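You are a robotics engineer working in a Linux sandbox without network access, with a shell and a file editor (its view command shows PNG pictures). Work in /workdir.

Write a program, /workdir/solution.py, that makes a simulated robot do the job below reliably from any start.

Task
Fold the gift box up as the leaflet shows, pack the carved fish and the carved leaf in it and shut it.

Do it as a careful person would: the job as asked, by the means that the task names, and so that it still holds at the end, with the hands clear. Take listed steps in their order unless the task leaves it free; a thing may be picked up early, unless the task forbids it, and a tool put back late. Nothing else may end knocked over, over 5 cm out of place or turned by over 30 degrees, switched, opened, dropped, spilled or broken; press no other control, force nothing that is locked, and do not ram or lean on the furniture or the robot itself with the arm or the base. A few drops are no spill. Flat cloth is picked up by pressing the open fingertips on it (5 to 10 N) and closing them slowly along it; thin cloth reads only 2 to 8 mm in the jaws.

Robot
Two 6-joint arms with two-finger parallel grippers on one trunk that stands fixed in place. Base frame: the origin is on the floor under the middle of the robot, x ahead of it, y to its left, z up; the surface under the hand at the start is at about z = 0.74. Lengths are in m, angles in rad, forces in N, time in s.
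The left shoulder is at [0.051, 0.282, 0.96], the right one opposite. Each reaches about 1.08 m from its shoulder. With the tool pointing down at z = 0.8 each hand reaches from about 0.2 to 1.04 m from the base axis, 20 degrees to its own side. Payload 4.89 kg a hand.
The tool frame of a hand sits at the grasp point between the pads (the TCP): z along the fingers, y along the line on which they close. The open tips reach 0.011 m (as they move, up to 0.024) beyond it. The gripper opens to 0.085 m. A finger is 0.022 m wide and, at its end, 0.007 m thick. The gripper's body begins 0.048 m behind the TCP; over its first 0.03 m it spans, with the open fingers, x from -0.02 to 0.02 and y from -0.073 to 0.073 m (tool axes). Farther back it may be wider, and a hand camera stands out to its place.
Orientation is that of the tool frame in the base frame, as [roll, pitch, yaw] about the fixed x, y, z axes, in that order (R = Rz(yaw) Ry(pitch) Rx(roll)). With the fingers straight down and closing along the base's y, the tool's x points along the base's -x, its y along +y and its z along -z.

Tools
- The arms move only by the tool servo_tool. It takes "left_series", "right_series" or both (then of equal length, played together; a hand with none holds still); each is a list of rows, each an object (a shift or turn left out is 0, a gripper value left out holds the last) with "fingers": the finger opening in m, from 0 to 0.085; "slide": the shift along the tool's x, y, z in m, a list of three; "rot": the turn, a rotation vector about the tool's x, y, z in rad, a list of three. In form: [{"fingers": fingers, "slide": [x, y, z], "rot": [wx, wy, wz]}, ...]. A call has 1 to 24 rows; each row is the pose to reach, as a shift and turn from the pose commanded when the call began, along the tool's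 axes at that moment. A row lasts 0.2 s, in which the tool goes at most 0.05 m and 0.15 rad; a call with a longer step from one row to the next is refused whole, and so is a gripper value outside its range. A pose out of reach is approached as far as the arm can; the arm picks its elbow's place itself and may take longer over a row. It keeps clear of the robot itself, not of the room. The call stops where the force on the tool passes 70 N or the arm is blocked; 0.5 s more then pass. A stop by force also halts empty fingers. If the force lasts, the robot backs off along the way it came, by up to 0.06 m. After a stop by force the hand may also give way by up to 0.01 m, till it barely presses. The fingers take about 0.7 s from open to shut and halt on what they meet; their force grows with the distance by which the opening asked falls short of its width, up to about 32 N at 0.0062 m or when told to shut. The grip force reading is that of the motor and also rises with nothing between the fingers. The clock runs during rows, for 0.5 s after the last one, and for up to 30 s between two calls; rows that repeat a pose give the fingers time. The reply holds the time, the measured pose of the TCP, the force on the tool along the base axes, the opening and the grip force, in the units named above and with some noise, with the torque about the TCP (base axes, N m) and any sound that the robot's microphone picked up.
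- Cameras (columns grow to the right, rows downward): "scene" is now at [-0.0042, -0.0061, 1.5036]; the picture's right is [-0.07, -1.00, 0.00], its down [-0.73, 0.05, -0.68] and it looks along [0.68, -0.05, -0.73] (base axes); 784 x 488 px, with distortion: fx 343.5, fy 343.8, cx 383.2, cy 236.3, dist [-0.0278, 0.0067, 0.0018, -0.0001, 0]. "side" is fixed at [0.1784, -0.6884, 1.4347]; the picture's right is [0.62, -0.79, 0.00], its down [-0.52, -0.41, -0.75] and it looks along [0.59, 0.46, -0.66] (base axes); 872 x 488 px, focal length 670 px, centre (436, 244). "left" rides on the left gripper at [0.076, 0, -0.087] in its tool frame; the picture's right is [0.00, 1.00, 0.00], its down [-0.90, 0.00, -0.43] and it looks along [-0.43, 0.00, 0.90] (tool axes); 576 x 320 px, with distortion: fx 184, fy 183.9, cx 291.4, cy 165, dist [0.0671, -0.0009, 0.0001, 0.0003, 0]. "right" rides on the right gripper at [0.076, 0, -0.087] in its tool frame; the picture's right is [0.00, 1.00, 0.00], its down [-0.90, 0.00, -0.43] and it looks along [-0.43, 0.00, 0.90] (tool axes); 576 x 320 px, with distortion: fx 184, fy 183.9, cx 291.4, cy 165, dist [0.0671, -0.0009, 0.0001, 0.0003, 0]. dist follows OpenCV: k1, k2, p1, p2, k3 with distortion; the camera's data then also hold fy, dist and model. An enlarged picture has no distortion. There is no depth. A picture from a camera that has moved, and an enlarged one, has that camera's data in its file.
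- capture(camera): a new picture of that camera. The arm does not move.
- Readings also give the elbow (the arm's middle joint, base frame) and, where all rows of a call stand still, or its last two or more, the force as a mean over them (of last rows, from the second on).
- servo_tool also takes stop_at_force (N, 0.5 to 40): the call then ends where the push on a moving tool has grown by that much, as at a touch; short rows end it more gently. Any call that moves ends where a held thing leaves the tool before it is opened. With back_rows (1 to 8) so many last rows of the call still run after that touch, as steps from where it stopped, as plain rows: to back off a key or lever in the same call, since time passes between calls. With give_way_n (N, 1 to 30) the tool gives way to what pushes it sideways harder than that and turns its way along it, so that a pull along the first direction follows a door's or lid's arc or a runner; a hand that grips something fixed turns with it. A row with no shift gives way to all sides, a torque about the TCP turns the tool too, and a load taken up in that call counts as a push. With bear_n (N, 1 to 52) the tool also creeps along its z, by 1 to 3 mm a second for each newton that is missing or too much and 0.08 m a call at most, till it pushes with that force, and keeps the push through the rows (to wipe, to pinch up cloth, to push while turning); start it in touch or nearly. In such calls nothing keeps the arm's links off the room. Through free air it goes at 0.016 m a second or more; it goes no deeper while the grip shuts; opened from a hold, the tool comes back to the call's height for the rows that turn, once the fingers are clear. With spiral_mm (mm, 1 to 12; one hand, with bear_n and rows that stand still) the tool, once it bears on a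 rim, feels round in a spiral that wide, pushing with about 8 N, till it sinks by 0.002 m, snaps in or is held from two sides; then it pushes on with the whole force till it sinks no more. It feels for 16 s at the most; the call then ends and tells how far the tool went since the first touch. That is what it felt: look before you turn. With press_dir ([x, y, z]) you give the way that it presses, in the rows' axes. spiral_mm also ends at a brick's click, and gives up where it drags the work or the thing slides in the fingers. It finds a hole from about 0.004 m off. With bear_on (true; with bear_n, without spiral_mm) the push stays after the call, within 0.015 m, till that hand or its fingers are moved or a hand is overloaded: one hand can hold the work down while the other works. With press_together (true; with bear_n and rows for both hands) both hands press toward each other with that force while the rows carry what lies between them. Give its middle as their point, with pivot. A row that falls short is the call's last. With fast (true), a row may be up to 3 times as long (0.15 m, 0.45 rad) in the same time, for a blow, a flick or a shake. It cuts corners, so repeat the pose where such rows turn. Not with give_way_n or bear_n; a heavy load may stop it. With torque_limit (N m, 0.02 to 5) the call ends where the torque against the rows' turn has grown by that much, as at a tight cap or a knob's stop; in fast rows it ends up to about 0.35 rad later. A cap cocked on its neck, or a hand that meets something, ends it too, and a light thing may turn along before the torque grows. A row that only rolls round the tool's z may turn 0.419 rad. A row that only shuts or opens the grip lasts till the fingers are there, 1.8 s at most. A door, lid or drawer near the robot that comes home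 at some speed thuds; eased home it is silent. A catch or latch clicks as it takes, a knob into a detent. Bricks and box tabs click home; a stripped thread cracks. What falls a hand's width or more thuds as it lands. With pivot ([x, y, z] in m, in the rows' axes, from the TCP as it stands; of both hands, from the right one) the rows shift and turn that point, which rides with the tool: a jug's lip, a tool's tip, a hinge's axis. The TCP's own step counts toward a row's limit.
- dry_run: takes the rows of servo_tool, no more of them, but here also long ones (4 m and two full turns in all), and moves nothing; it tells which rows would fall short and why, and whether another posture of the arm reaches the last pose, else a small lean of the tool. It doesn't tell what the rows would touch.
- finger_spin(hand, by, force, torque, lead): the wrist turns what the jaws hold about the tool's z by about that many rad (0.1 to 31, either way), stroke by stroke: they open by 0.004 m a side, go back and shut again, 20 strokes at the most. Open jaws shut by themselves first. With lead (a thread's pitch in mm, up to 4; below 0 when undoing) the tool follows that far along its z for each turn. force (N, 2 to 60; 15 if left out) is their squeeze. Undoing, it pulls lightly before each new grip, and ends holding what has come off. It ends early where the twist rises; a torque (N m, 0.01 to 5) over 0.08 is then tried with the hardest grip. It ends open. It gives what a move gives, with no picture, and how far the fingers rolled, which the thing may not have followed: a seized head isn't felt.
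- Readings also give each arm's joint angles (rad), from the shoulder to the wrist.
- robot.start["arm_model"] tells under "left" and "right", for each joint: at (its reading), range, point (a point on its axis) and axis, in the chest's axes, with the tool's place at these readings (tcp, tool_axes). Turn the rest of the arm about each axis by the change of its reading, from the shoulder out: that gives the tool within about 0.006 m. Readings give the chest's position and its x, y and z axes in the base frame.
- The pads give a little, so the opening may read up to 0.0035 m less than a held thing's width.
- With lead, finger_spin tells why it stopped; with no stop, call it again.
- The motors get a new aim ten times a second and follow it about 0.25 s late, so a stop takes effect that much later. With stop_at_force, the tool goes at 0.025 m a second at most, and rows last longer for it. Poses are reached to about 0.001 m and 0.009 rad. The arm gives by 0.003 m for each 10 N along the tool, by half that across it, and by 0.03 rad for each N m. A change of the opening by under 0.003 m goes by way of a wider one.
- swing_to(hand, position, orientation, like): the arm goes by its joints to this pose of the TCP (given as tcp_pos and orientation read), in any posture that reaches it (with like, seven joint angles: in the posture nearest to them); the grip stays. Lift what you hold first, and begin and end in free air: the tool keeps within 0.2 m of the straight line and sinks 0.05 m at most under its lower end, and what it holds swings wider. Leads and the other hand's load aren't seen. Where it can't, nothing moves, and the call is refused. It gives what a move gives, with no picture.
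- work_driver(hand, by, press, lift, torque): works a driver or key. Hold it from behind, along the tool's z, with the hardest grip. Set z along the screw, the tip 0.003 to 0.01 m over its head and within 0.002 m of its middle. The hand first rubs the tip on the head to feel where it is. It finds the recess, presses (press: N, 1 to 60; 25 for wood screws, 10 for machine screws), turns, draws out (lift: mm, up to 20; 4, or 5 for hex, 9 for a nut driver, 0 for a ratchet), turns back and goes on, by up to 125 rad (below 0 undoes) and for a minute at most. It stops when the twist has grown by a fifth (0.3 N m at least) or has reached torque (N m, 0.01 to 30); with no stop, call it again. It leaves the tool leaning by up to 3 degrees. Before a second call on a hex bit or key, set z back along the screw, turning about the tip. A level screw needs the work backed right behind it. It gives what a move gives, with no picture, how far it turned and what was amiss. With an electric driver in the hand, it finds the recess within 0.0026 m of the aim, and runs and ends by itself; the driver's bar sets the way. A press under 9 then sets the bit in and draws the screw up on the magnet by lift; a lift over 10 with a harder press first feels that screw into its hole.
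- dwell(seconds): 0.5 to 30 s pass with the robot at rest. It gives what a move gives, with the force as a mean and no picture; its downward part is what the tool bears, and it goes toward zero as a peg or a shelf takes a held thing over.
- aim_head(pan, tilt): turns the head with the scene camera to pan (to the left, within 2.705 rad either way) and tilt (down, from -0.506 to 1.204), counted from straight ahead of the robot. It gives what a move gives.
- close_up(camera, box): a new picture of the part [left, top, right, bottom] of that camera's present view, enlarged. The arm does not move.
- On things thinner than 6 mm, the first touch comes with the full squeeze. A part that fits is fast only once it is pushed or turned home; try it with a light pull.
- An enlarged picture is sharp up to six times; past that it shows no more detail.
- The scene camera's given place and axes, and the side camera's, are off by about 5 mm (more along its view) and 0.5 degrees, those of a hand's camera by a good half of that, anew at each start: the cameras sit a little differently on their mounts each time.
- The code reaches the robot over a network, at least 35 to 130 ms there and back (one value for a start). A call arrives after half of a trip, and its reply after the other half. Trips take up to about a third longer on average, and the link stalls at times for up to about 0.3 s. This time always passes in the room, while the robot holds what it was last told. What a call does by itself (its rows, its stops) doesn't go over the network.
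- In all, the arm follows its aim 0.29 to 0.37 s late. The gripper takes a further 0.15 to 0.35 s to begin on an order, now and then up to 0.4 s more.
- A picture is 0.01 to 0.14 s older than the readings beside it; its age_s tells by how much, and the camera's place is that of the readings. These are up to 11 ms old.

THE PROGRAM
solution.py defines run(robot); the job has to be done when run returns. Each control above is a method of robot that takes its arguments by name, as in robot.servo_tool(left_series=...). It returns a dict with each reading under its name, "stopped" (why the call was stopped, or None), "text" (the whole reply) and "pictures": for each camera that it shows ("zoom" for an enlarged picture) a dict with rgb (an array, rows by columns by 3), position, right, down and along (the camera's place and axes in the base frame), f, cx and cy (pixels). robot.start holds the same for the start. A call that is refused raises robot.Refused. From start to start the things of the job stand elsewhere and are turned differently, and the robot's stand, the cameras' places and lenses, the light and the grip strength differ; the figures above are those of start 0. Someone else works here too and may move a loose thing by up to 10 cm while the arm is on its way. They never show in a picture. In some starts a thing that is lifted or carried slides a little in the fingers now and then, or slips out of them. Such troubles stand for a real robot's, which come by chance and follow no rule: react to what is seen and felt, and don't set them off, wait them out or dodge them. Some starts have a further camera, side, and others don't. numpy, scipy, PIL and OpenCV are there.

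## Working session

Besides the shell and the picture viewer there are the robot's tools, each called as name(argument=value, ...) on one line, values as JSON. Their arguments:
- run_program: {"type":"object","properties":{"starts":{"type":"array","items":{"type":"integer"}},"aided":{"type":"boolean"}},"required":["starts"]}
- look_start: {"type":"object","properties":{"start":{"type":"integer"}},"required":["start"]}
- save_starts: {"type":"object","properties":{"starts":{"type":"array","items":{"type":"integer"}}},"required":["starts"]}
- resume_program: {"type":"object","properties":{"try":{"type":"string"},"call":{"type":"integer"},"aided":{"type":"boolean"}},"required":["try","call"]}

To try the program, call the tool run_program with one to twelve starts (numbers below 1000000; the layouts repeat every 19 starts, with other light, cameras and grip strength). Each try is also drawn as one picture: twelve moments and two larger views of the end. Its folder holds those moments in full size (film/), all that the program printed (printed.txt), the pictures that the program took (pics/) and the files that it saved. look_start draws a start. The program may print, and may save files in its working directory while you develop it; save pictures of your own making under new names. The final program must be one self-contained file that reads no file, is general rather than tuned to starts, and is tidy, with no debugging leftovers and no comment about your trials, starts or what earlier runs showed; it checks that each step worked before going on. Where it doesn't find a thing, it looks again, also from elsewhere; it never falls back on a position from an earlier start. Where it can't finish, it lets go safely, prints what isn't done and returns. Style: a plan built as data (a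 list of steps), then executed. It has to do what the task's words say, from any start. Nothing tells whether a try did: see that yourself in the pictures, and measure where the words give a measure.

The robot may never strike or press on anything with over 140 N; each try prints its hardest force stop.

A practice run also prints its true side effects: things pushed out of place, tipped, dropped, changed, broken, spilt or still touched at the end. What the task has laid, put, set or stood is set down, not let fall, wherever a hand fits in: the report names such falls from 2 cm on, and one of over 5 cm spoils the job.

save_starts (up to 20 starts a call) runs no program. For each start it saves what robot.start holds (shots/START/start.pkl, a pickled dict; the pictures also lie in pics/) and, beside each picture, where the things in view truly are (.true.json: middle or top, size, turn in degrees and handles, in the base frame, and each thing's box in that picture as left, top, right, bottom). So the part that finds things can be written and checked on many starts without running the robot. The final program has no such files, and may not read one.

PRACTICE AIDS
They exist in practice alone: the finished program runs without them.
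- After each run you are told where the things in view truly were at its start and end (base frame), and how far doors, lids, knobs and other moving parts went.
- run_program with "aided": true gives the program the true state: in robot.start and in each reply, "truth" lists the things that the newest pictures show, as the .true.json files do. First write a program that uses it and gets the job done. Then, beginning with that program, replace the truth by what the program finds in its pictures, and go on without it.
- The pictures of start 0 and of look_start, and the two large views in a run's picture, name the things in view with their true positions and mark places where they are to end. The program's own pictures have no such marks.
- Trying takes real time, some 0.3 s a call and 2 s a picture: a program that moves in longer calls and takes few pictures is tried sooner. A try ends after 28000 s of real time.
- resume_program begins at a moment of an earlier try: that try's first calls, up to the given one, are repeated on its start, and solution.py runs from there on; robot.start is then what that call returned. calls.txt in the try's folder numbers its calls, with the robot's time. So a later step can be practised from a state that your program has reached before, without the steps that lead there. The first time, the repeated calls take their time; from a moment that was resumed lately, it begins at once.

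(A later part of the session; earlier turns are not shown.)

View /workdir/pics/a.png

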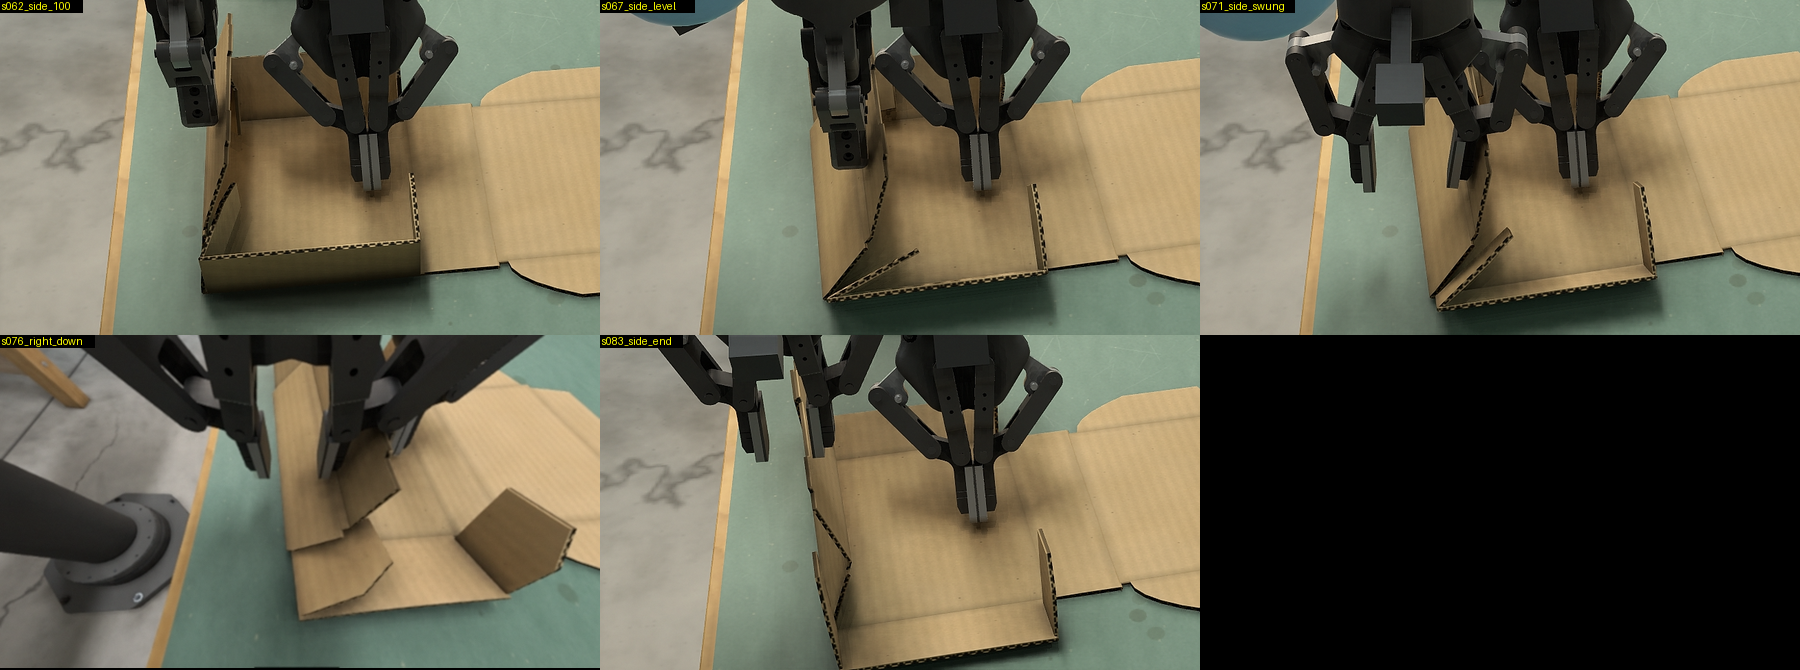

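```bash
cd /workdir && ls && cat src/a_base.py
```

```text
L
build.py
dev_head.py
dev_tail.py
devlib.py
e1.py
e2.py
geo0.py
mont.py
pics
r1.py
rect.py
runs
shots
solution.py
src
start0
tr.py
"""Fold the gift box as its leaflet shows, pack the carved fish and leaf, and shut it.

Lengths are in mm and angles in degrees; they are converted where the robot is called.
The box frame has its origin on the table under the middle of the box's floor, with x
toward its right side, y toward its lid and z up.
"""
from collections import namedtuple

import cv2
import numpy as np
from scipy import ndimage, optimize
from scipy.spatial.transform import Rotation

EX, EY, EZ = np.eye(3)
HANDS = ("left", "right")
SIGN = {"left": -1, "right": 1}
OTHER = {"left": "right", "right": "left"}

PAD_HALF = 11.0         # half the width of a fingertip
PAD_THICK = 7.0
FULL_GAP = 85.0
STIFFNESS = 2.1         # N for each mm by which a hand is kept from its aim

Pose = namedtuple("Pose", "p R gap")


class StepFailed(Exception):
    """A step did not have the result that it should have."""


# ---------------------------------------------------------------- geometry

def unit(v):
    return np.asarray(v, float) / np.linalg.norm(v)


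def turn(axis, degrees):
    return Rotation.from_rotvec(unit(axis) * np.radians(degrees)).as_matrix()


def sin(degrees):
    return np.sin(np.radians(degrees))


def cos(degrees):
    return np.cos(np.radians(degrees))


def wrap(degrees):
    return (degrees + 180) % 360 - 180


def span(first, last, step):
    """Evenly spaced values from first to last, at most step apart."""
    return np.linspace(first, last, int(np.ceil(abs(last - first) / step)) + 1)


def pointing_down(heading):
    """Tool axes with the fingers straight down and the hand camera toward heading."""
    return turn(EZ, heading) @ np.diag([1.0, -1.0, -1.0])


def tip_reach(gap):
    """How far the fingertips stand beyond the TCP; they swing on links as they open."""
    return np.sqrt(57.5 ** 2 - (gap / 2 - 5.7) ** 2) - 33.1


def tip_pose(point, R, gap=0.0, corner=(0.0, 0.0)):
    """The pose that puts a point of the fingertips' end plane (tool x, y) at point."""
    return Pose(np.asarray(point, float) - R @ [corner[0], corner[1], tip_reach(gap)], R, gap)


class Frame:
    """An upright frame: a place and a turn about the vertical."""

    def __init__(self, origin, yaw):
        self.origin, self.yaw, self.R = np.array(origin, float), float(yaw), turn(EZ, yaw)

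    def world(self, points):
        return self.origin + np.asarray(points, float) @ self.R.T

    def local(self, points):
        return (np.asarray(points, float) - self.origin) @ self.R

    def shifted(self, by):
        return Frame(self.world(by), self.yaw)

    def pose(self, point, R, gap=0.0, corner=(0.0, 0.0)):
        return tip_pose(self.world(point), self.R @ R, gap, corner)


# ---------------------------------------------------------------- arms

class Arms:
    """Plays absolute poses through servo_tool and keeps the newest readings."""

    def __init__(self, robot):
        self.robot = robot
        self.reply = robot.start
        self.heard = ""
        self.aim = {hand: self.measured(hand) for hand in HANDS}

    def measured(self, hand):
        R = Rotation.from_euler("xyz", self.reply[hand + "_orientation"]).as_matrix()
        return Pose(1000 * np.array(self.reply[hand + "_tcp_pos"]), R, min(self.gap(hand), FULL_GAP))

    def gap(self, hand):
        return 1000 * self.reply[hand + "_finger_gap"]

    def tip(self, hand, corner=(0.0, 0.0)):
        pose = self.measured(hand)
        return pose.p + pose.R @ [corner[0], corner[1], tip_reach(pose.gap)]

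    def force(self, hand):
        return np.array(self.reply.get(hand + "_mean force", self.reply[hand + "_wrist_force"]))

    def move(self, hand, poses, **options):
        self.move_both({hand: poses}, **options)

    def move_both(self, paths, step=40.0, settle=0):
        """Go through the poses, at most step mm a row, then stand still for settle rows."""
        rows = self._rows(paths, step)
        rows += rows[-1:] * settle
        calls = int(np.ceil(len(rows) / 24))
        for part in np.array_split(np.arange(len(rows)), calls):
            series = {hand + "_series": [self._relative(hand, rows[i][hand]) for i in part] for hand in paths}
            self.reply = self.robot.servo_tool(**series)
            self.aim.update(rows[part[-1]])
            self.heard += self.reply["text"]
            if self.reply["stopped"]:
                for hand in paths:
                    self.aim[hand] = self.measured(hand)._replace(gap=self.aim[hand].gap)
                raise StepFailed("a move was stopped: " + self.reply["stopped"])

    def set_gap(self, hand, gap, settle=0):
        self.move(hand, [self.aim[hand]._replace(gap=gap)], settle=settle)

    def raised(self, hand, by):
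        return self.aim[hand]._replace(p=self.aim[hand].p + by * EZ)

    def _rows(self, paths, step):
        rows, last = [], {hand: self.aim[hand] for hand in paths}
        for i in range(max(map(len, paths.values()))):
            goal = {hand: path[min(i, len(path) - 1)] for hand, path in paths.items()}
            shift = {hand: goal[hand].p - last[hand].p for hand in paths}
            spin = {hand: Rotation.from_matrix(goal[hand].R @ last[hand].R.T).as_rotvec() for hand in paths}
            count = max(1, *(int(np.ceil(max(np.linalg.norm(shift[hand]) / step,
                                             np.linalg.norm(spin[hand]) / 0.145))) for hand in paths))
            for part in np.arange(1, count + 1) / count:
                rows.append({hand: Pose(last[hand].p + part * shift[hand],
                                        Rotation.from_rotvec(part * spin[hand]).as_matrix() @ last[hand].R,
                                        goal[hand].gap) for hand in paths})
            last = goal
        return rows

    def _relative(self, hand, pose):
        aim = self.aim[hand]
        return {"slide": ((pose.p - aim.p) @ aim.R / 1000).tolist(),
                "rot": Rotation.from_matrix(aim.R.T @ pose.R).as_rotvec().tolist(),
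                "fingers": float(np.clip(pose.gap, 0, FULL_GAP)) / 1000}
```

```bash
cd /workdir && cat src/d_fold.py src/z_main.py build.py dev_head.py dev_tail.py L tr.py rect.py mont.py; ls runs
```

```text
# ---------------------------------------------------------------- folding

MID = 1.5               # height of the creases of the floor
SIDE_X, WALL_Y, EAR_Y, WALL = 86.5, 66.5, 63.3, 45.0


def outward(hand):
    """Fingers down and closing along the box's y, the camera on the hand's own side."""
    return pointing_down(90 - 90 * SIGN[hand])


def hold_floor(job, hand, x=40.0, y=0.0, lean=25.0, back=0.0):
    """Press the box's floor on the table with shut fingers that lean out of the other hand's way."""
    arms, s = job.arms, SIGN[hand]
    R = turn(EX, -back) @ turn(EY, lean * s) @ outward(hand)

    def at(z):
        return job.box.pose((s * x, y, z), R, 0, (PAD_HALF, 0))
    arms.move(hand, [at(70), at(8)])
    arms.move(hand, [at(-14)], step=5, settle=2)
    if arms.force(hand)[2] < 18:
        raise StepFailed("the floor of the box is not held down")
    note(job, 'hold', hand, (PAD_HALF, 0))
    aim = arms.aim[hand]
    arms.move(hand, [aim._replace(p=aim.p + arms.force(hand) * (1, 1, 0) / 2.9)], settle=2)
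    note(job, 'hold', hand, (PAD_HALF, 0))


def lift_off(job, hand):
    job.arms.move(hand, [job.arms.raised(hand, 20), job.arms.raised(hand, 85)])


def raise_side(job, hand):
    arms, s = job.arms, SIGN[hand]
    corner = (-PAD_HALF, 0)

    def at(x, z):
        return job.box.pose((s * x, 0, z), outward(hand), 0, corner)

    def arc(radius, angle):
        return at(SIDE_X + radius * cos(angle) + MID * sin(angle), MID + radius * sin(angle) - MID * cos(angle))
    arms.move(hand, [at(139, 70), at(139, 6)])
    arms.move(hand, [at(138, -1), at(124, -1.5)], step=3.5, settle=2)
    note(job, 'edge', hand, corner)
    arms.move(hand, [arc(37.5, a) for a in span(0, 60, 6)], settle=2)
    note(job, '60', hand, corner)
    arms.move(hand, [arc(np.interp(a, (60, 100, 135), (37.5, 39, 42)), a) for a in span(68, 138, 8)], settle=2)
    note(job, '135', hand, corner)
    arms.move(hand, [at(75, 50), at(80, 70)], step=12)


def fold_ear(job, hand, end, shut=0):
    """end is -1 for the front ear and 1 for the back one."""
    arms, s = job.arms, SIGN[hand]
    R = pointing_down(-90)

    def at(x, y, z, gap=60):
        return job.box.pose((s * x, end * y, z), R, gap)
    arms.move(hand, [at(152, 98, 70), at(152, 98, 20)])
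    arms.move(hand, [at(102, 98, 20), at(90, 85, 20), at(90, 48, 20)], step=12, settle=2)
    note(job, 'swept', hand, look=True)
    arms.move(hand, [at(82, 42, 18, 30)], settle=4)
    note(job, '30', hand)
    arms.move(hand, [at(88 - max(shut, 5) / 2, 42, 18, shut)], settle=4)
    note(job, 'pinched', hand)
    arms.move(hand, [at(85, 42, 18, 40)], settle=3)
    arms.move(hand, [at(90, 48, 22, 60), at(90, 80, 22), at(90, 85, 70)], step=20)


def raise_front(job, hand):
    arms, s = job.arms, SIGN[hand]
    corner = (-PAD_HALF, 0)

    def arc(radius, angle, lean, depth):
        R = turn(EX, lean) @ pointing_down(-90)
        edge = np.array([s * 20, -WALL_Y - radius * cos(angle), radius * sin(angle)])
        return job.box.pose(edge + depth * R[:, 2], R, 0, corner)
    start = arc(104, 0, 30, 20)
    arms.move(hand, [start._replace(p=start.p + 90 * EZ), start])
    arms.move(hand, [arc(93, a, 30, 20) for a in span(0, 30, 5)], step=9, settle=2)
    note(job, '30', hand, corner)
    assert np.linalg.norm(arms.force(hand)) > 0.7
    arms.move(hand, [arc(93, a, np.interp(a, (30, 70), (30, 0)), 20) for a in span(36, 70, 7)], settle=2)
    note(job, '70', hand, corner)
    assert np.linalg.norm(arms.force(hand)) > 0.7
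    arms.move(hand, [arc(93, a, 0, np.interp(a, (70, 95), (20, 12))) for a in span(76, 100, 6)], settle=2)
    note(job, '100', hand, corner, pic=['side'])


def roll_front(job, hand):
    arms, s = job.arms, SIGN[hand]
    corner = (-PAD_HALF, 0)

    def shut(x, y, z):
        return job.box.pose((s * x, y, z), pointing_down(-90), 0, corner)
    for a0, a1 in ((25, 45), (50, 70)):
        arms.move(hand, [shut(20, -WALL_Y + 40 * sin(a), 47 + 40 * cos(a)) for a in span(a0, a1, 7)], settle=2)
        note(job, f'top {a1}', hand, corner)
    arms.move(hand, [shut(30, -17, 54), shut(40, -14, 49)], step=5, settle=2)
    note(job, 'level', hand, corner, pic=['side'])
    arms.move(hand, [job.box.pose((s * 40, -25, 49), pointing_down(-90), 48)], settle=2)

    def at(y, z, gap=48, swing=90, tilt=0, x=45):
        R = pointing_down(-90 + s * swing) @ turn(EX, -s * tilt)
        return job.box.pose((s * x, y, z), R, gap, (0, -s * gap / 2))
    c = (0, -s * 24)
    arms.move(hand, [at(-25 - 6 * k, 49, 48, 90 * k, 4, 64 - 19 * k) for k in span(0, 1, 0.09)], settle=2)
    note(job, 'swung', hand, c, pic=['side'])
    arms.move(hand, [at(-31, 34)], step=5, settle=2)
    note(job, '34', hand, c)
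    arms.move(hand, [at(-38, 32, 31)], settle=3)
    note(job, 'narrow', hand, (0, -s * 15.5))
    arms.move(hand, [at(-38, 17, 31)], step=5, settle=2)
    note(job, 'down', hand, (0, -s * 15.5), pic=[hand])
    for gap in (22, 15, 8):
        arms.move(hand, [at(-68 + max(gap, 10), 17, gap)], step=3, settle=3)
        note(job, f'gap {gap}', hand)
    arms.move(hand, [at(-50, 17, 26)], settle=3)
    lift_off(job, hand)


class Job:
    def __init__(self, robot):
        self.robot = robot
        self.arms = Arms(robot)
        self.box = None


def test_cage(job):
    arms, b = job.arms, job.box
    def both(fs, x, z): return {h: [f.pose((SIGN[h] * x, 25, z), outward(h), 50, (-PAD_HALF, 0)) for f in fs] for h in HANDS}
    f = Frame(b.origin + (0, -60, 0), b.yaw)
    arms.move('right', [b.pose((0, 0, z), outward('right'), 85) for z in (70, 8, 3, -2, -2)] + [f.pose((0, 0, z), outward('right'), 85) for z in (-2, -2, 50)], step=25)
    true_box(job); b = job.box
    arms.move_both(both([b], 140, 70)); arms.move_both(both([b], 140, 8)); arms.move_both(both([b], 140, 0.6), step=4); 
    arms.move_both(both([b], 130.3, 0.6), step=3, settle=2); note(job, 'caged', HANDS, (-11, 0))
    goal = Frame((650, -70, 740), -90)
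    fs = [Frame(b.origin + k * (goal.origin - b.origin), b.yaw + k * (goal.yaw - b.yaw)) for k in span(0, 1, 0.15)]
    arms.move_both(both(fs, 130.3, 0.6), settle=2); job.box = goal; note(job, 'moved', HANDS, (-11, 0))
    arms.move_both({h: both([goal], 138, 0.6)[h] + both([goal], 138, 70)[h] for h in HANDS}, step=20)


PLAN = [
    ("find", true_box, ()),
    ("drag", test_cage, ()),
    ("find", true_box, ()),
    ("hold", hold_floor, ("left",)),
    ("right side", raise_side, ("right",)),
    ("hold", hold_floor, ("right",)),
    ("lift", lift_off, ("left",)),
    ("find", true_box, ()),
    ("left side", raise_side, ("left",)),
    ("left back ear", fold_ear, ("left", 1, 0)),
    ("left front ear", fold_ear, ("left", -1, 14)),
    ("hold", hold_floor, ("left", 5, 40)),
    ("lift", lift_off, ("right",)),
    ("right back ear", fold_ear, ("right", 1, 0)),
    ("right front ear", fold_ear, ("right", -1, 14)),
    ("find", true_box, ()),
    ("front", raise_front, ("right",)),
    ("roll", roll_front, ("right",)),
]
"""build.py final | build.py dev [LAST] | build.py res RUN FIRST [LAST]   (env LOOK=0 drops truth pictures)"""
import sys,glob,base64,pickle,os
parts=[open(f).read() for f in sorted(glob.glob('src/*.py'))]
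m=sys.argv[1]
if m=='final': open('solution.py','w').write(''.join(parts)); sys.exit()
state='';first=0;last=None
if m=='dev' and len(sys.argv)>2: last=int(sys.argv[2])
if m=='res':
    run=glob.glob(f'runs/{sys.argv[2]}*')[0]; first=int(sys.argv[3]); last=int(sys.argv[4]) if len(sys.argv)>4 else None
    b=open(f'{run}/state{first:02d}.pkl','rb').read(); state=base64.b64encode(b).decode(); print('resume',run,'call',pickle.loads(b)['n'])
cfg=f'STATE={state!r}\nFIRST={first}\nLAST={last}\nLOOK={os.environ.get("LOOK","1")}\n'
open('solution.py','w').write(parts[0]+cfg+open('dev_head.py').read()+''.join(parts[1:])+open('dev_tail.py').read())
compile(open('solution.py').read(),'s','exec')
import pickle, base64, time, traceback
np.set_printoptions(precision=1,suppress=True,linewidth=200)
_log=open('log.txt','w')
def print(*a):
    _log.write(' '.join(map(str,a))+'\n'); _log.flush()
SHORT={'left side':'LS','right side':'RS','left front ear':'LFE','right front ear':'RFE','left back ear':'LBE','right back ear':'RBE','front wall':'FW','wall top':'WT','inner wall':'IW','back wall':'BW','lid':'LID','lid flap':'FLAP','left lid wing':'LW','right lid wing':'RW'}
SKIP=('t:','left_tcp','right_tcp','left_ori','right_ori','left_wrist_force:','right_wrist_force:','left_ft','right_ft','left_fi','right_fi','left_j','right_j','left_e','right_e','chest','head','left joints','right joints','left_mean','right_mean')
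class Spy:
    def __init__(s,r,n=0): s._r=r; s.n=n; s.start=r.start; s.Refused=r.Refused; s.truth=r.start.get('truth'); s.cams={k:{a:b for a,b in v.items()} for k,v in r.start.get('pictures',{}).items()}
    def __getattr__(s,k):
        f=getattr(s._r,k)
        def call(**kw):
            s.n+=1; r=f(**kw)
            if r.get('truth'): s.truth=r['truth']
            s.cams.update(r.get('pictures',{}))
            ex=[l[:230] for l in r['text'].split('\n') if l and not l.startswith(SKIP)]
            if ex and k not in('close_up','capture'): print('   >>',s.n,ex)
            return r
        return call
def _proj(p,X):
    d=np.asarray(X)/1000-p['position']; z=d@p['along']; return p['cx']+p['f']*(d@p['right'])/z,p['cy']+p['f']*(d@p['down'])/z,z
SIZE={'scene':(784,488),'side':(872,488),'left':(576,320),'right':(576,320)}
def snap(job,cam,X=(0,0,30),half=190,tag=''):
    r=job.robot
    if cam in HANDS: im=r.capture(camera=cam)['pictures'][cam]['rgb'][::-1,::-1]
    else:
        if cam not in r.cams: r.capture(camera=cam)
        u,v,z=_proj(r.cams[cam],job.box.world(X)); W,H=SIZE[cam]; w=min(W/2,half/1000*r.cams[cam]['f']/z); h=w*H/W
        u=np.clip(u,w,W-w); v=np.clip(v,h,H-h)
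        im=r.close_up(camera=cam,box=[float(u-w),float(v-h),float(u+w),float(v+h)])['pictures']['zoom']['rgb']
    cv2.imwrite(f's{r.n:03d}_{cam}_{tag.replace(" ","_")}.png',im[:,:,::-1])
def truth_line(job):
    T={t['name']:t for t in job.robot.truth or []}
    if 'gift box' not in T or job.box is None: return ''
    b=T['gift box']
    return f"box{job.box.local(1000*np.array(b['centre'])).round().astype(int)} {wrap(b['yaw']-job.box.yaw):.0f}/{b.get('tilt')} "+' '.join(f"{v}{T['gift box '+k]['now']:.0f}" for k,v in SHORT.items() if abs(T.get('gift box '+k,{}).get('now',0))>1)
def note(job,tag,hand=None,corner=(0,0),look=False,pic=()):
    a=job.arms
    if look and LOOK: job.robot.capture(camera=look if isinstance(look,str) else 'scene')
    o=f"[{job.robot.n} {a.reply['t']:.0f}s] {tag}:"
    for h in ([hand] if isinstance(hand,str) else hand or []): o+=f" {h[0]} tip{job.box.local(a.tip(h,corner))} F{a.force(h)@job.box.R} g{a.gap(h):.1f}"
    print(o,truth_line(job))
    for cam in pic: snap(job,cam,tag=tag)
    if pic and LOOK: job.robot.capture(camera='scene')
def true_box(job):
    T={t['name']:t for t in job.robot.truth}; c=1000*np.array(T['gift box']['centre']); c[2]=740
    job.box=Frame(c,T['gift box']['yaw'])
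def _save(job,i):
    d={k:v for k,v in job.__dict__.items() if k not in('robot','arms','eyes')}
    enc=lambda v:('F',v.origin,v.yaw) if isinstance(v,Frame) else v
    pickle.dump({'n':job.robot.n,'job':{k:enc(v) for k,v in d.items()},'aim':{h:tuple(p) for h,p in job.arms.aim.items()},'reply':{k:v for k,v in job.arms.reply.items() if k!='pictures'}},open(f'state{i:02d}.pkl','wb'))
def run(robot):
    t0=time.time()
    if STATE:
        st=pickle.loads(base64.b64decode(STATE)); spy=Spy(robot,st['n']); spy.start={**st['reply'],**robot.start}; job=Job(spy)
        for k,v in st['job'].items(): setattr(job,k,Frame(v[1],v[2]) if isinstance(v,tuple) and len(v)==3 and isinstance(v[0],str) and v[0]=='F' else v)
        job.arms.aim={h:Pose(*p) for h,p in st['aim'].items()}
    else: job=Job(Spy(robot))
    for i,(name,f,args) in list(enumerate(PLAN))[FIRST:LAST]:
        try: f(job,*args)
        except Exception as e:
            print('FAILED',name,traceback.format_exc()[-500:]); note(job,'failed',HANDS,pic=['scene','side']); break
        note(job,f'== {i} {name} done ({time.time()-t0:.0f})'); _save(job,i+1)
    else: note(job,'end',pic=['side'])
#!/bin/bash
cd /workdir; d=$(ls -d runs/* | tail -1); date +%T; echo $d; cat $d/log.txt; f=$(ls $d/s[0-9]*.png 2>/dev/null); [ -n "$f" ] && python3 mont.py pics/a.png ${1:-2} ${2:-700} $f
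import json,glob,pickle
def things(s):
    T={}
    for f in sorted(glob.glob(f'shots/{s}/pics/*.true.json')):
        for t in json.load(open(f))['things']:
            t=dict(t); t.pop('box',None); T[t['name']]=t
    return T
if __name__=='__main__':
    for n,t in sorted(things(0).items()): print(t)
    for s in range(19):
        T=things(s); d=pickle.load(open(f'shots/{s}/start.pkl','rb'))
        print('---',s,list(d['pictures']),d['left_tcp_pos'],d['right_tcp_pos'],d['chest position'],d['head pan, tilt'])
        for n,t in sorted(T.items()):
            if n.startswith('gift box ') and n!='gift box inside' and n!='gift box lid':continue
            print('  ',n,t.get('centre',t.get('top')),t.get('size'),t.get('yaw'),t.get('foot_top_z'))
import numpy as np, cv2, json
def load(f):
    p=json.load(open(f[:-4]+'.json')); p={k:(np.array(v) if isinstance(v,list) else v) for k,v in p.items()}; p['rgb']=cv2.imread(f)[:,:,::-1].copy(); return p
def proj(p,X):
    d=np.asarray(X)-p['position']; z=d@p['along']; x=d@p['right']/z; y=d@p['down']/z
    if 'dist' in p:
        k1,k2,p1,p2,k3=p['dist']; r2=x*x+y*y; g=1+k1*r2+k2*r2**2+k3*r2**3
        x,y=x*g+2*p1*x*y+p2*(r2+2*x*x), y*g+p1*(r2+2*y*y)+2*p2*x*y
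    return np.stack([p['cx']+p['f']*x,p['cy']+p.get('fy',p['f'])*y],-1)
def rect(p,c,yaw,xr,yr,res,z=0.743):
    xs=np.arange(xr[0],xr[1],res); ys=np.arange(yr[1],yr[0],-res); X,Y=np.meshgrid(xs,ys)
    W=np.stack([c[0]+np.cos(yaw)*X-np.sin(yaw)*Y,c[1]+np.sin(yaw)*X+np.cos(yaw)*Y,np.full_like(X,z)],-1)
    uv=(proj(p,W)-0.5).astype(np.float32)
    return cv2.remap(p['rgb'],uv[...,0],uv[...,1],cv2.INTER_CUBIC)
import sys
from PIL import Image, ImageDraw
def mont(files,out,cols=2,w=784):
    ims=[Image.open(f).convert('RGB') for f in files]
    ims=[i.resize((w,int(i.height*w/i.width)),Image.LANCZOS) for i in ims]
    h=max(i.height for i in ims); rows=(len(ims)+cols-1)//cols
    M=Image.new('RGB',(cols*w,rows*h))
    for k,i in enumerate(ims):
        d=ImageDraw.Draw(i); t=files[k].split('/')[-1][:-4]; d.rectangle((0,0,6*len(t)+4,12),fill='black'); d.text((2,0),t,fill='yellow')
        M.paste(i,((k%cols)*w,(k//cols)*h))
    M.save(out)
if __name__=='__main__':
    mont(sys.argv[4:],sys.argv[1],int(sys.argv[2]),int(sys.argv[3]))
002_start13
003_start13
004_start18
005_start18
006_start18
007_start18
008_start18
009_start18
010_start18
011_start18
012_start18
```

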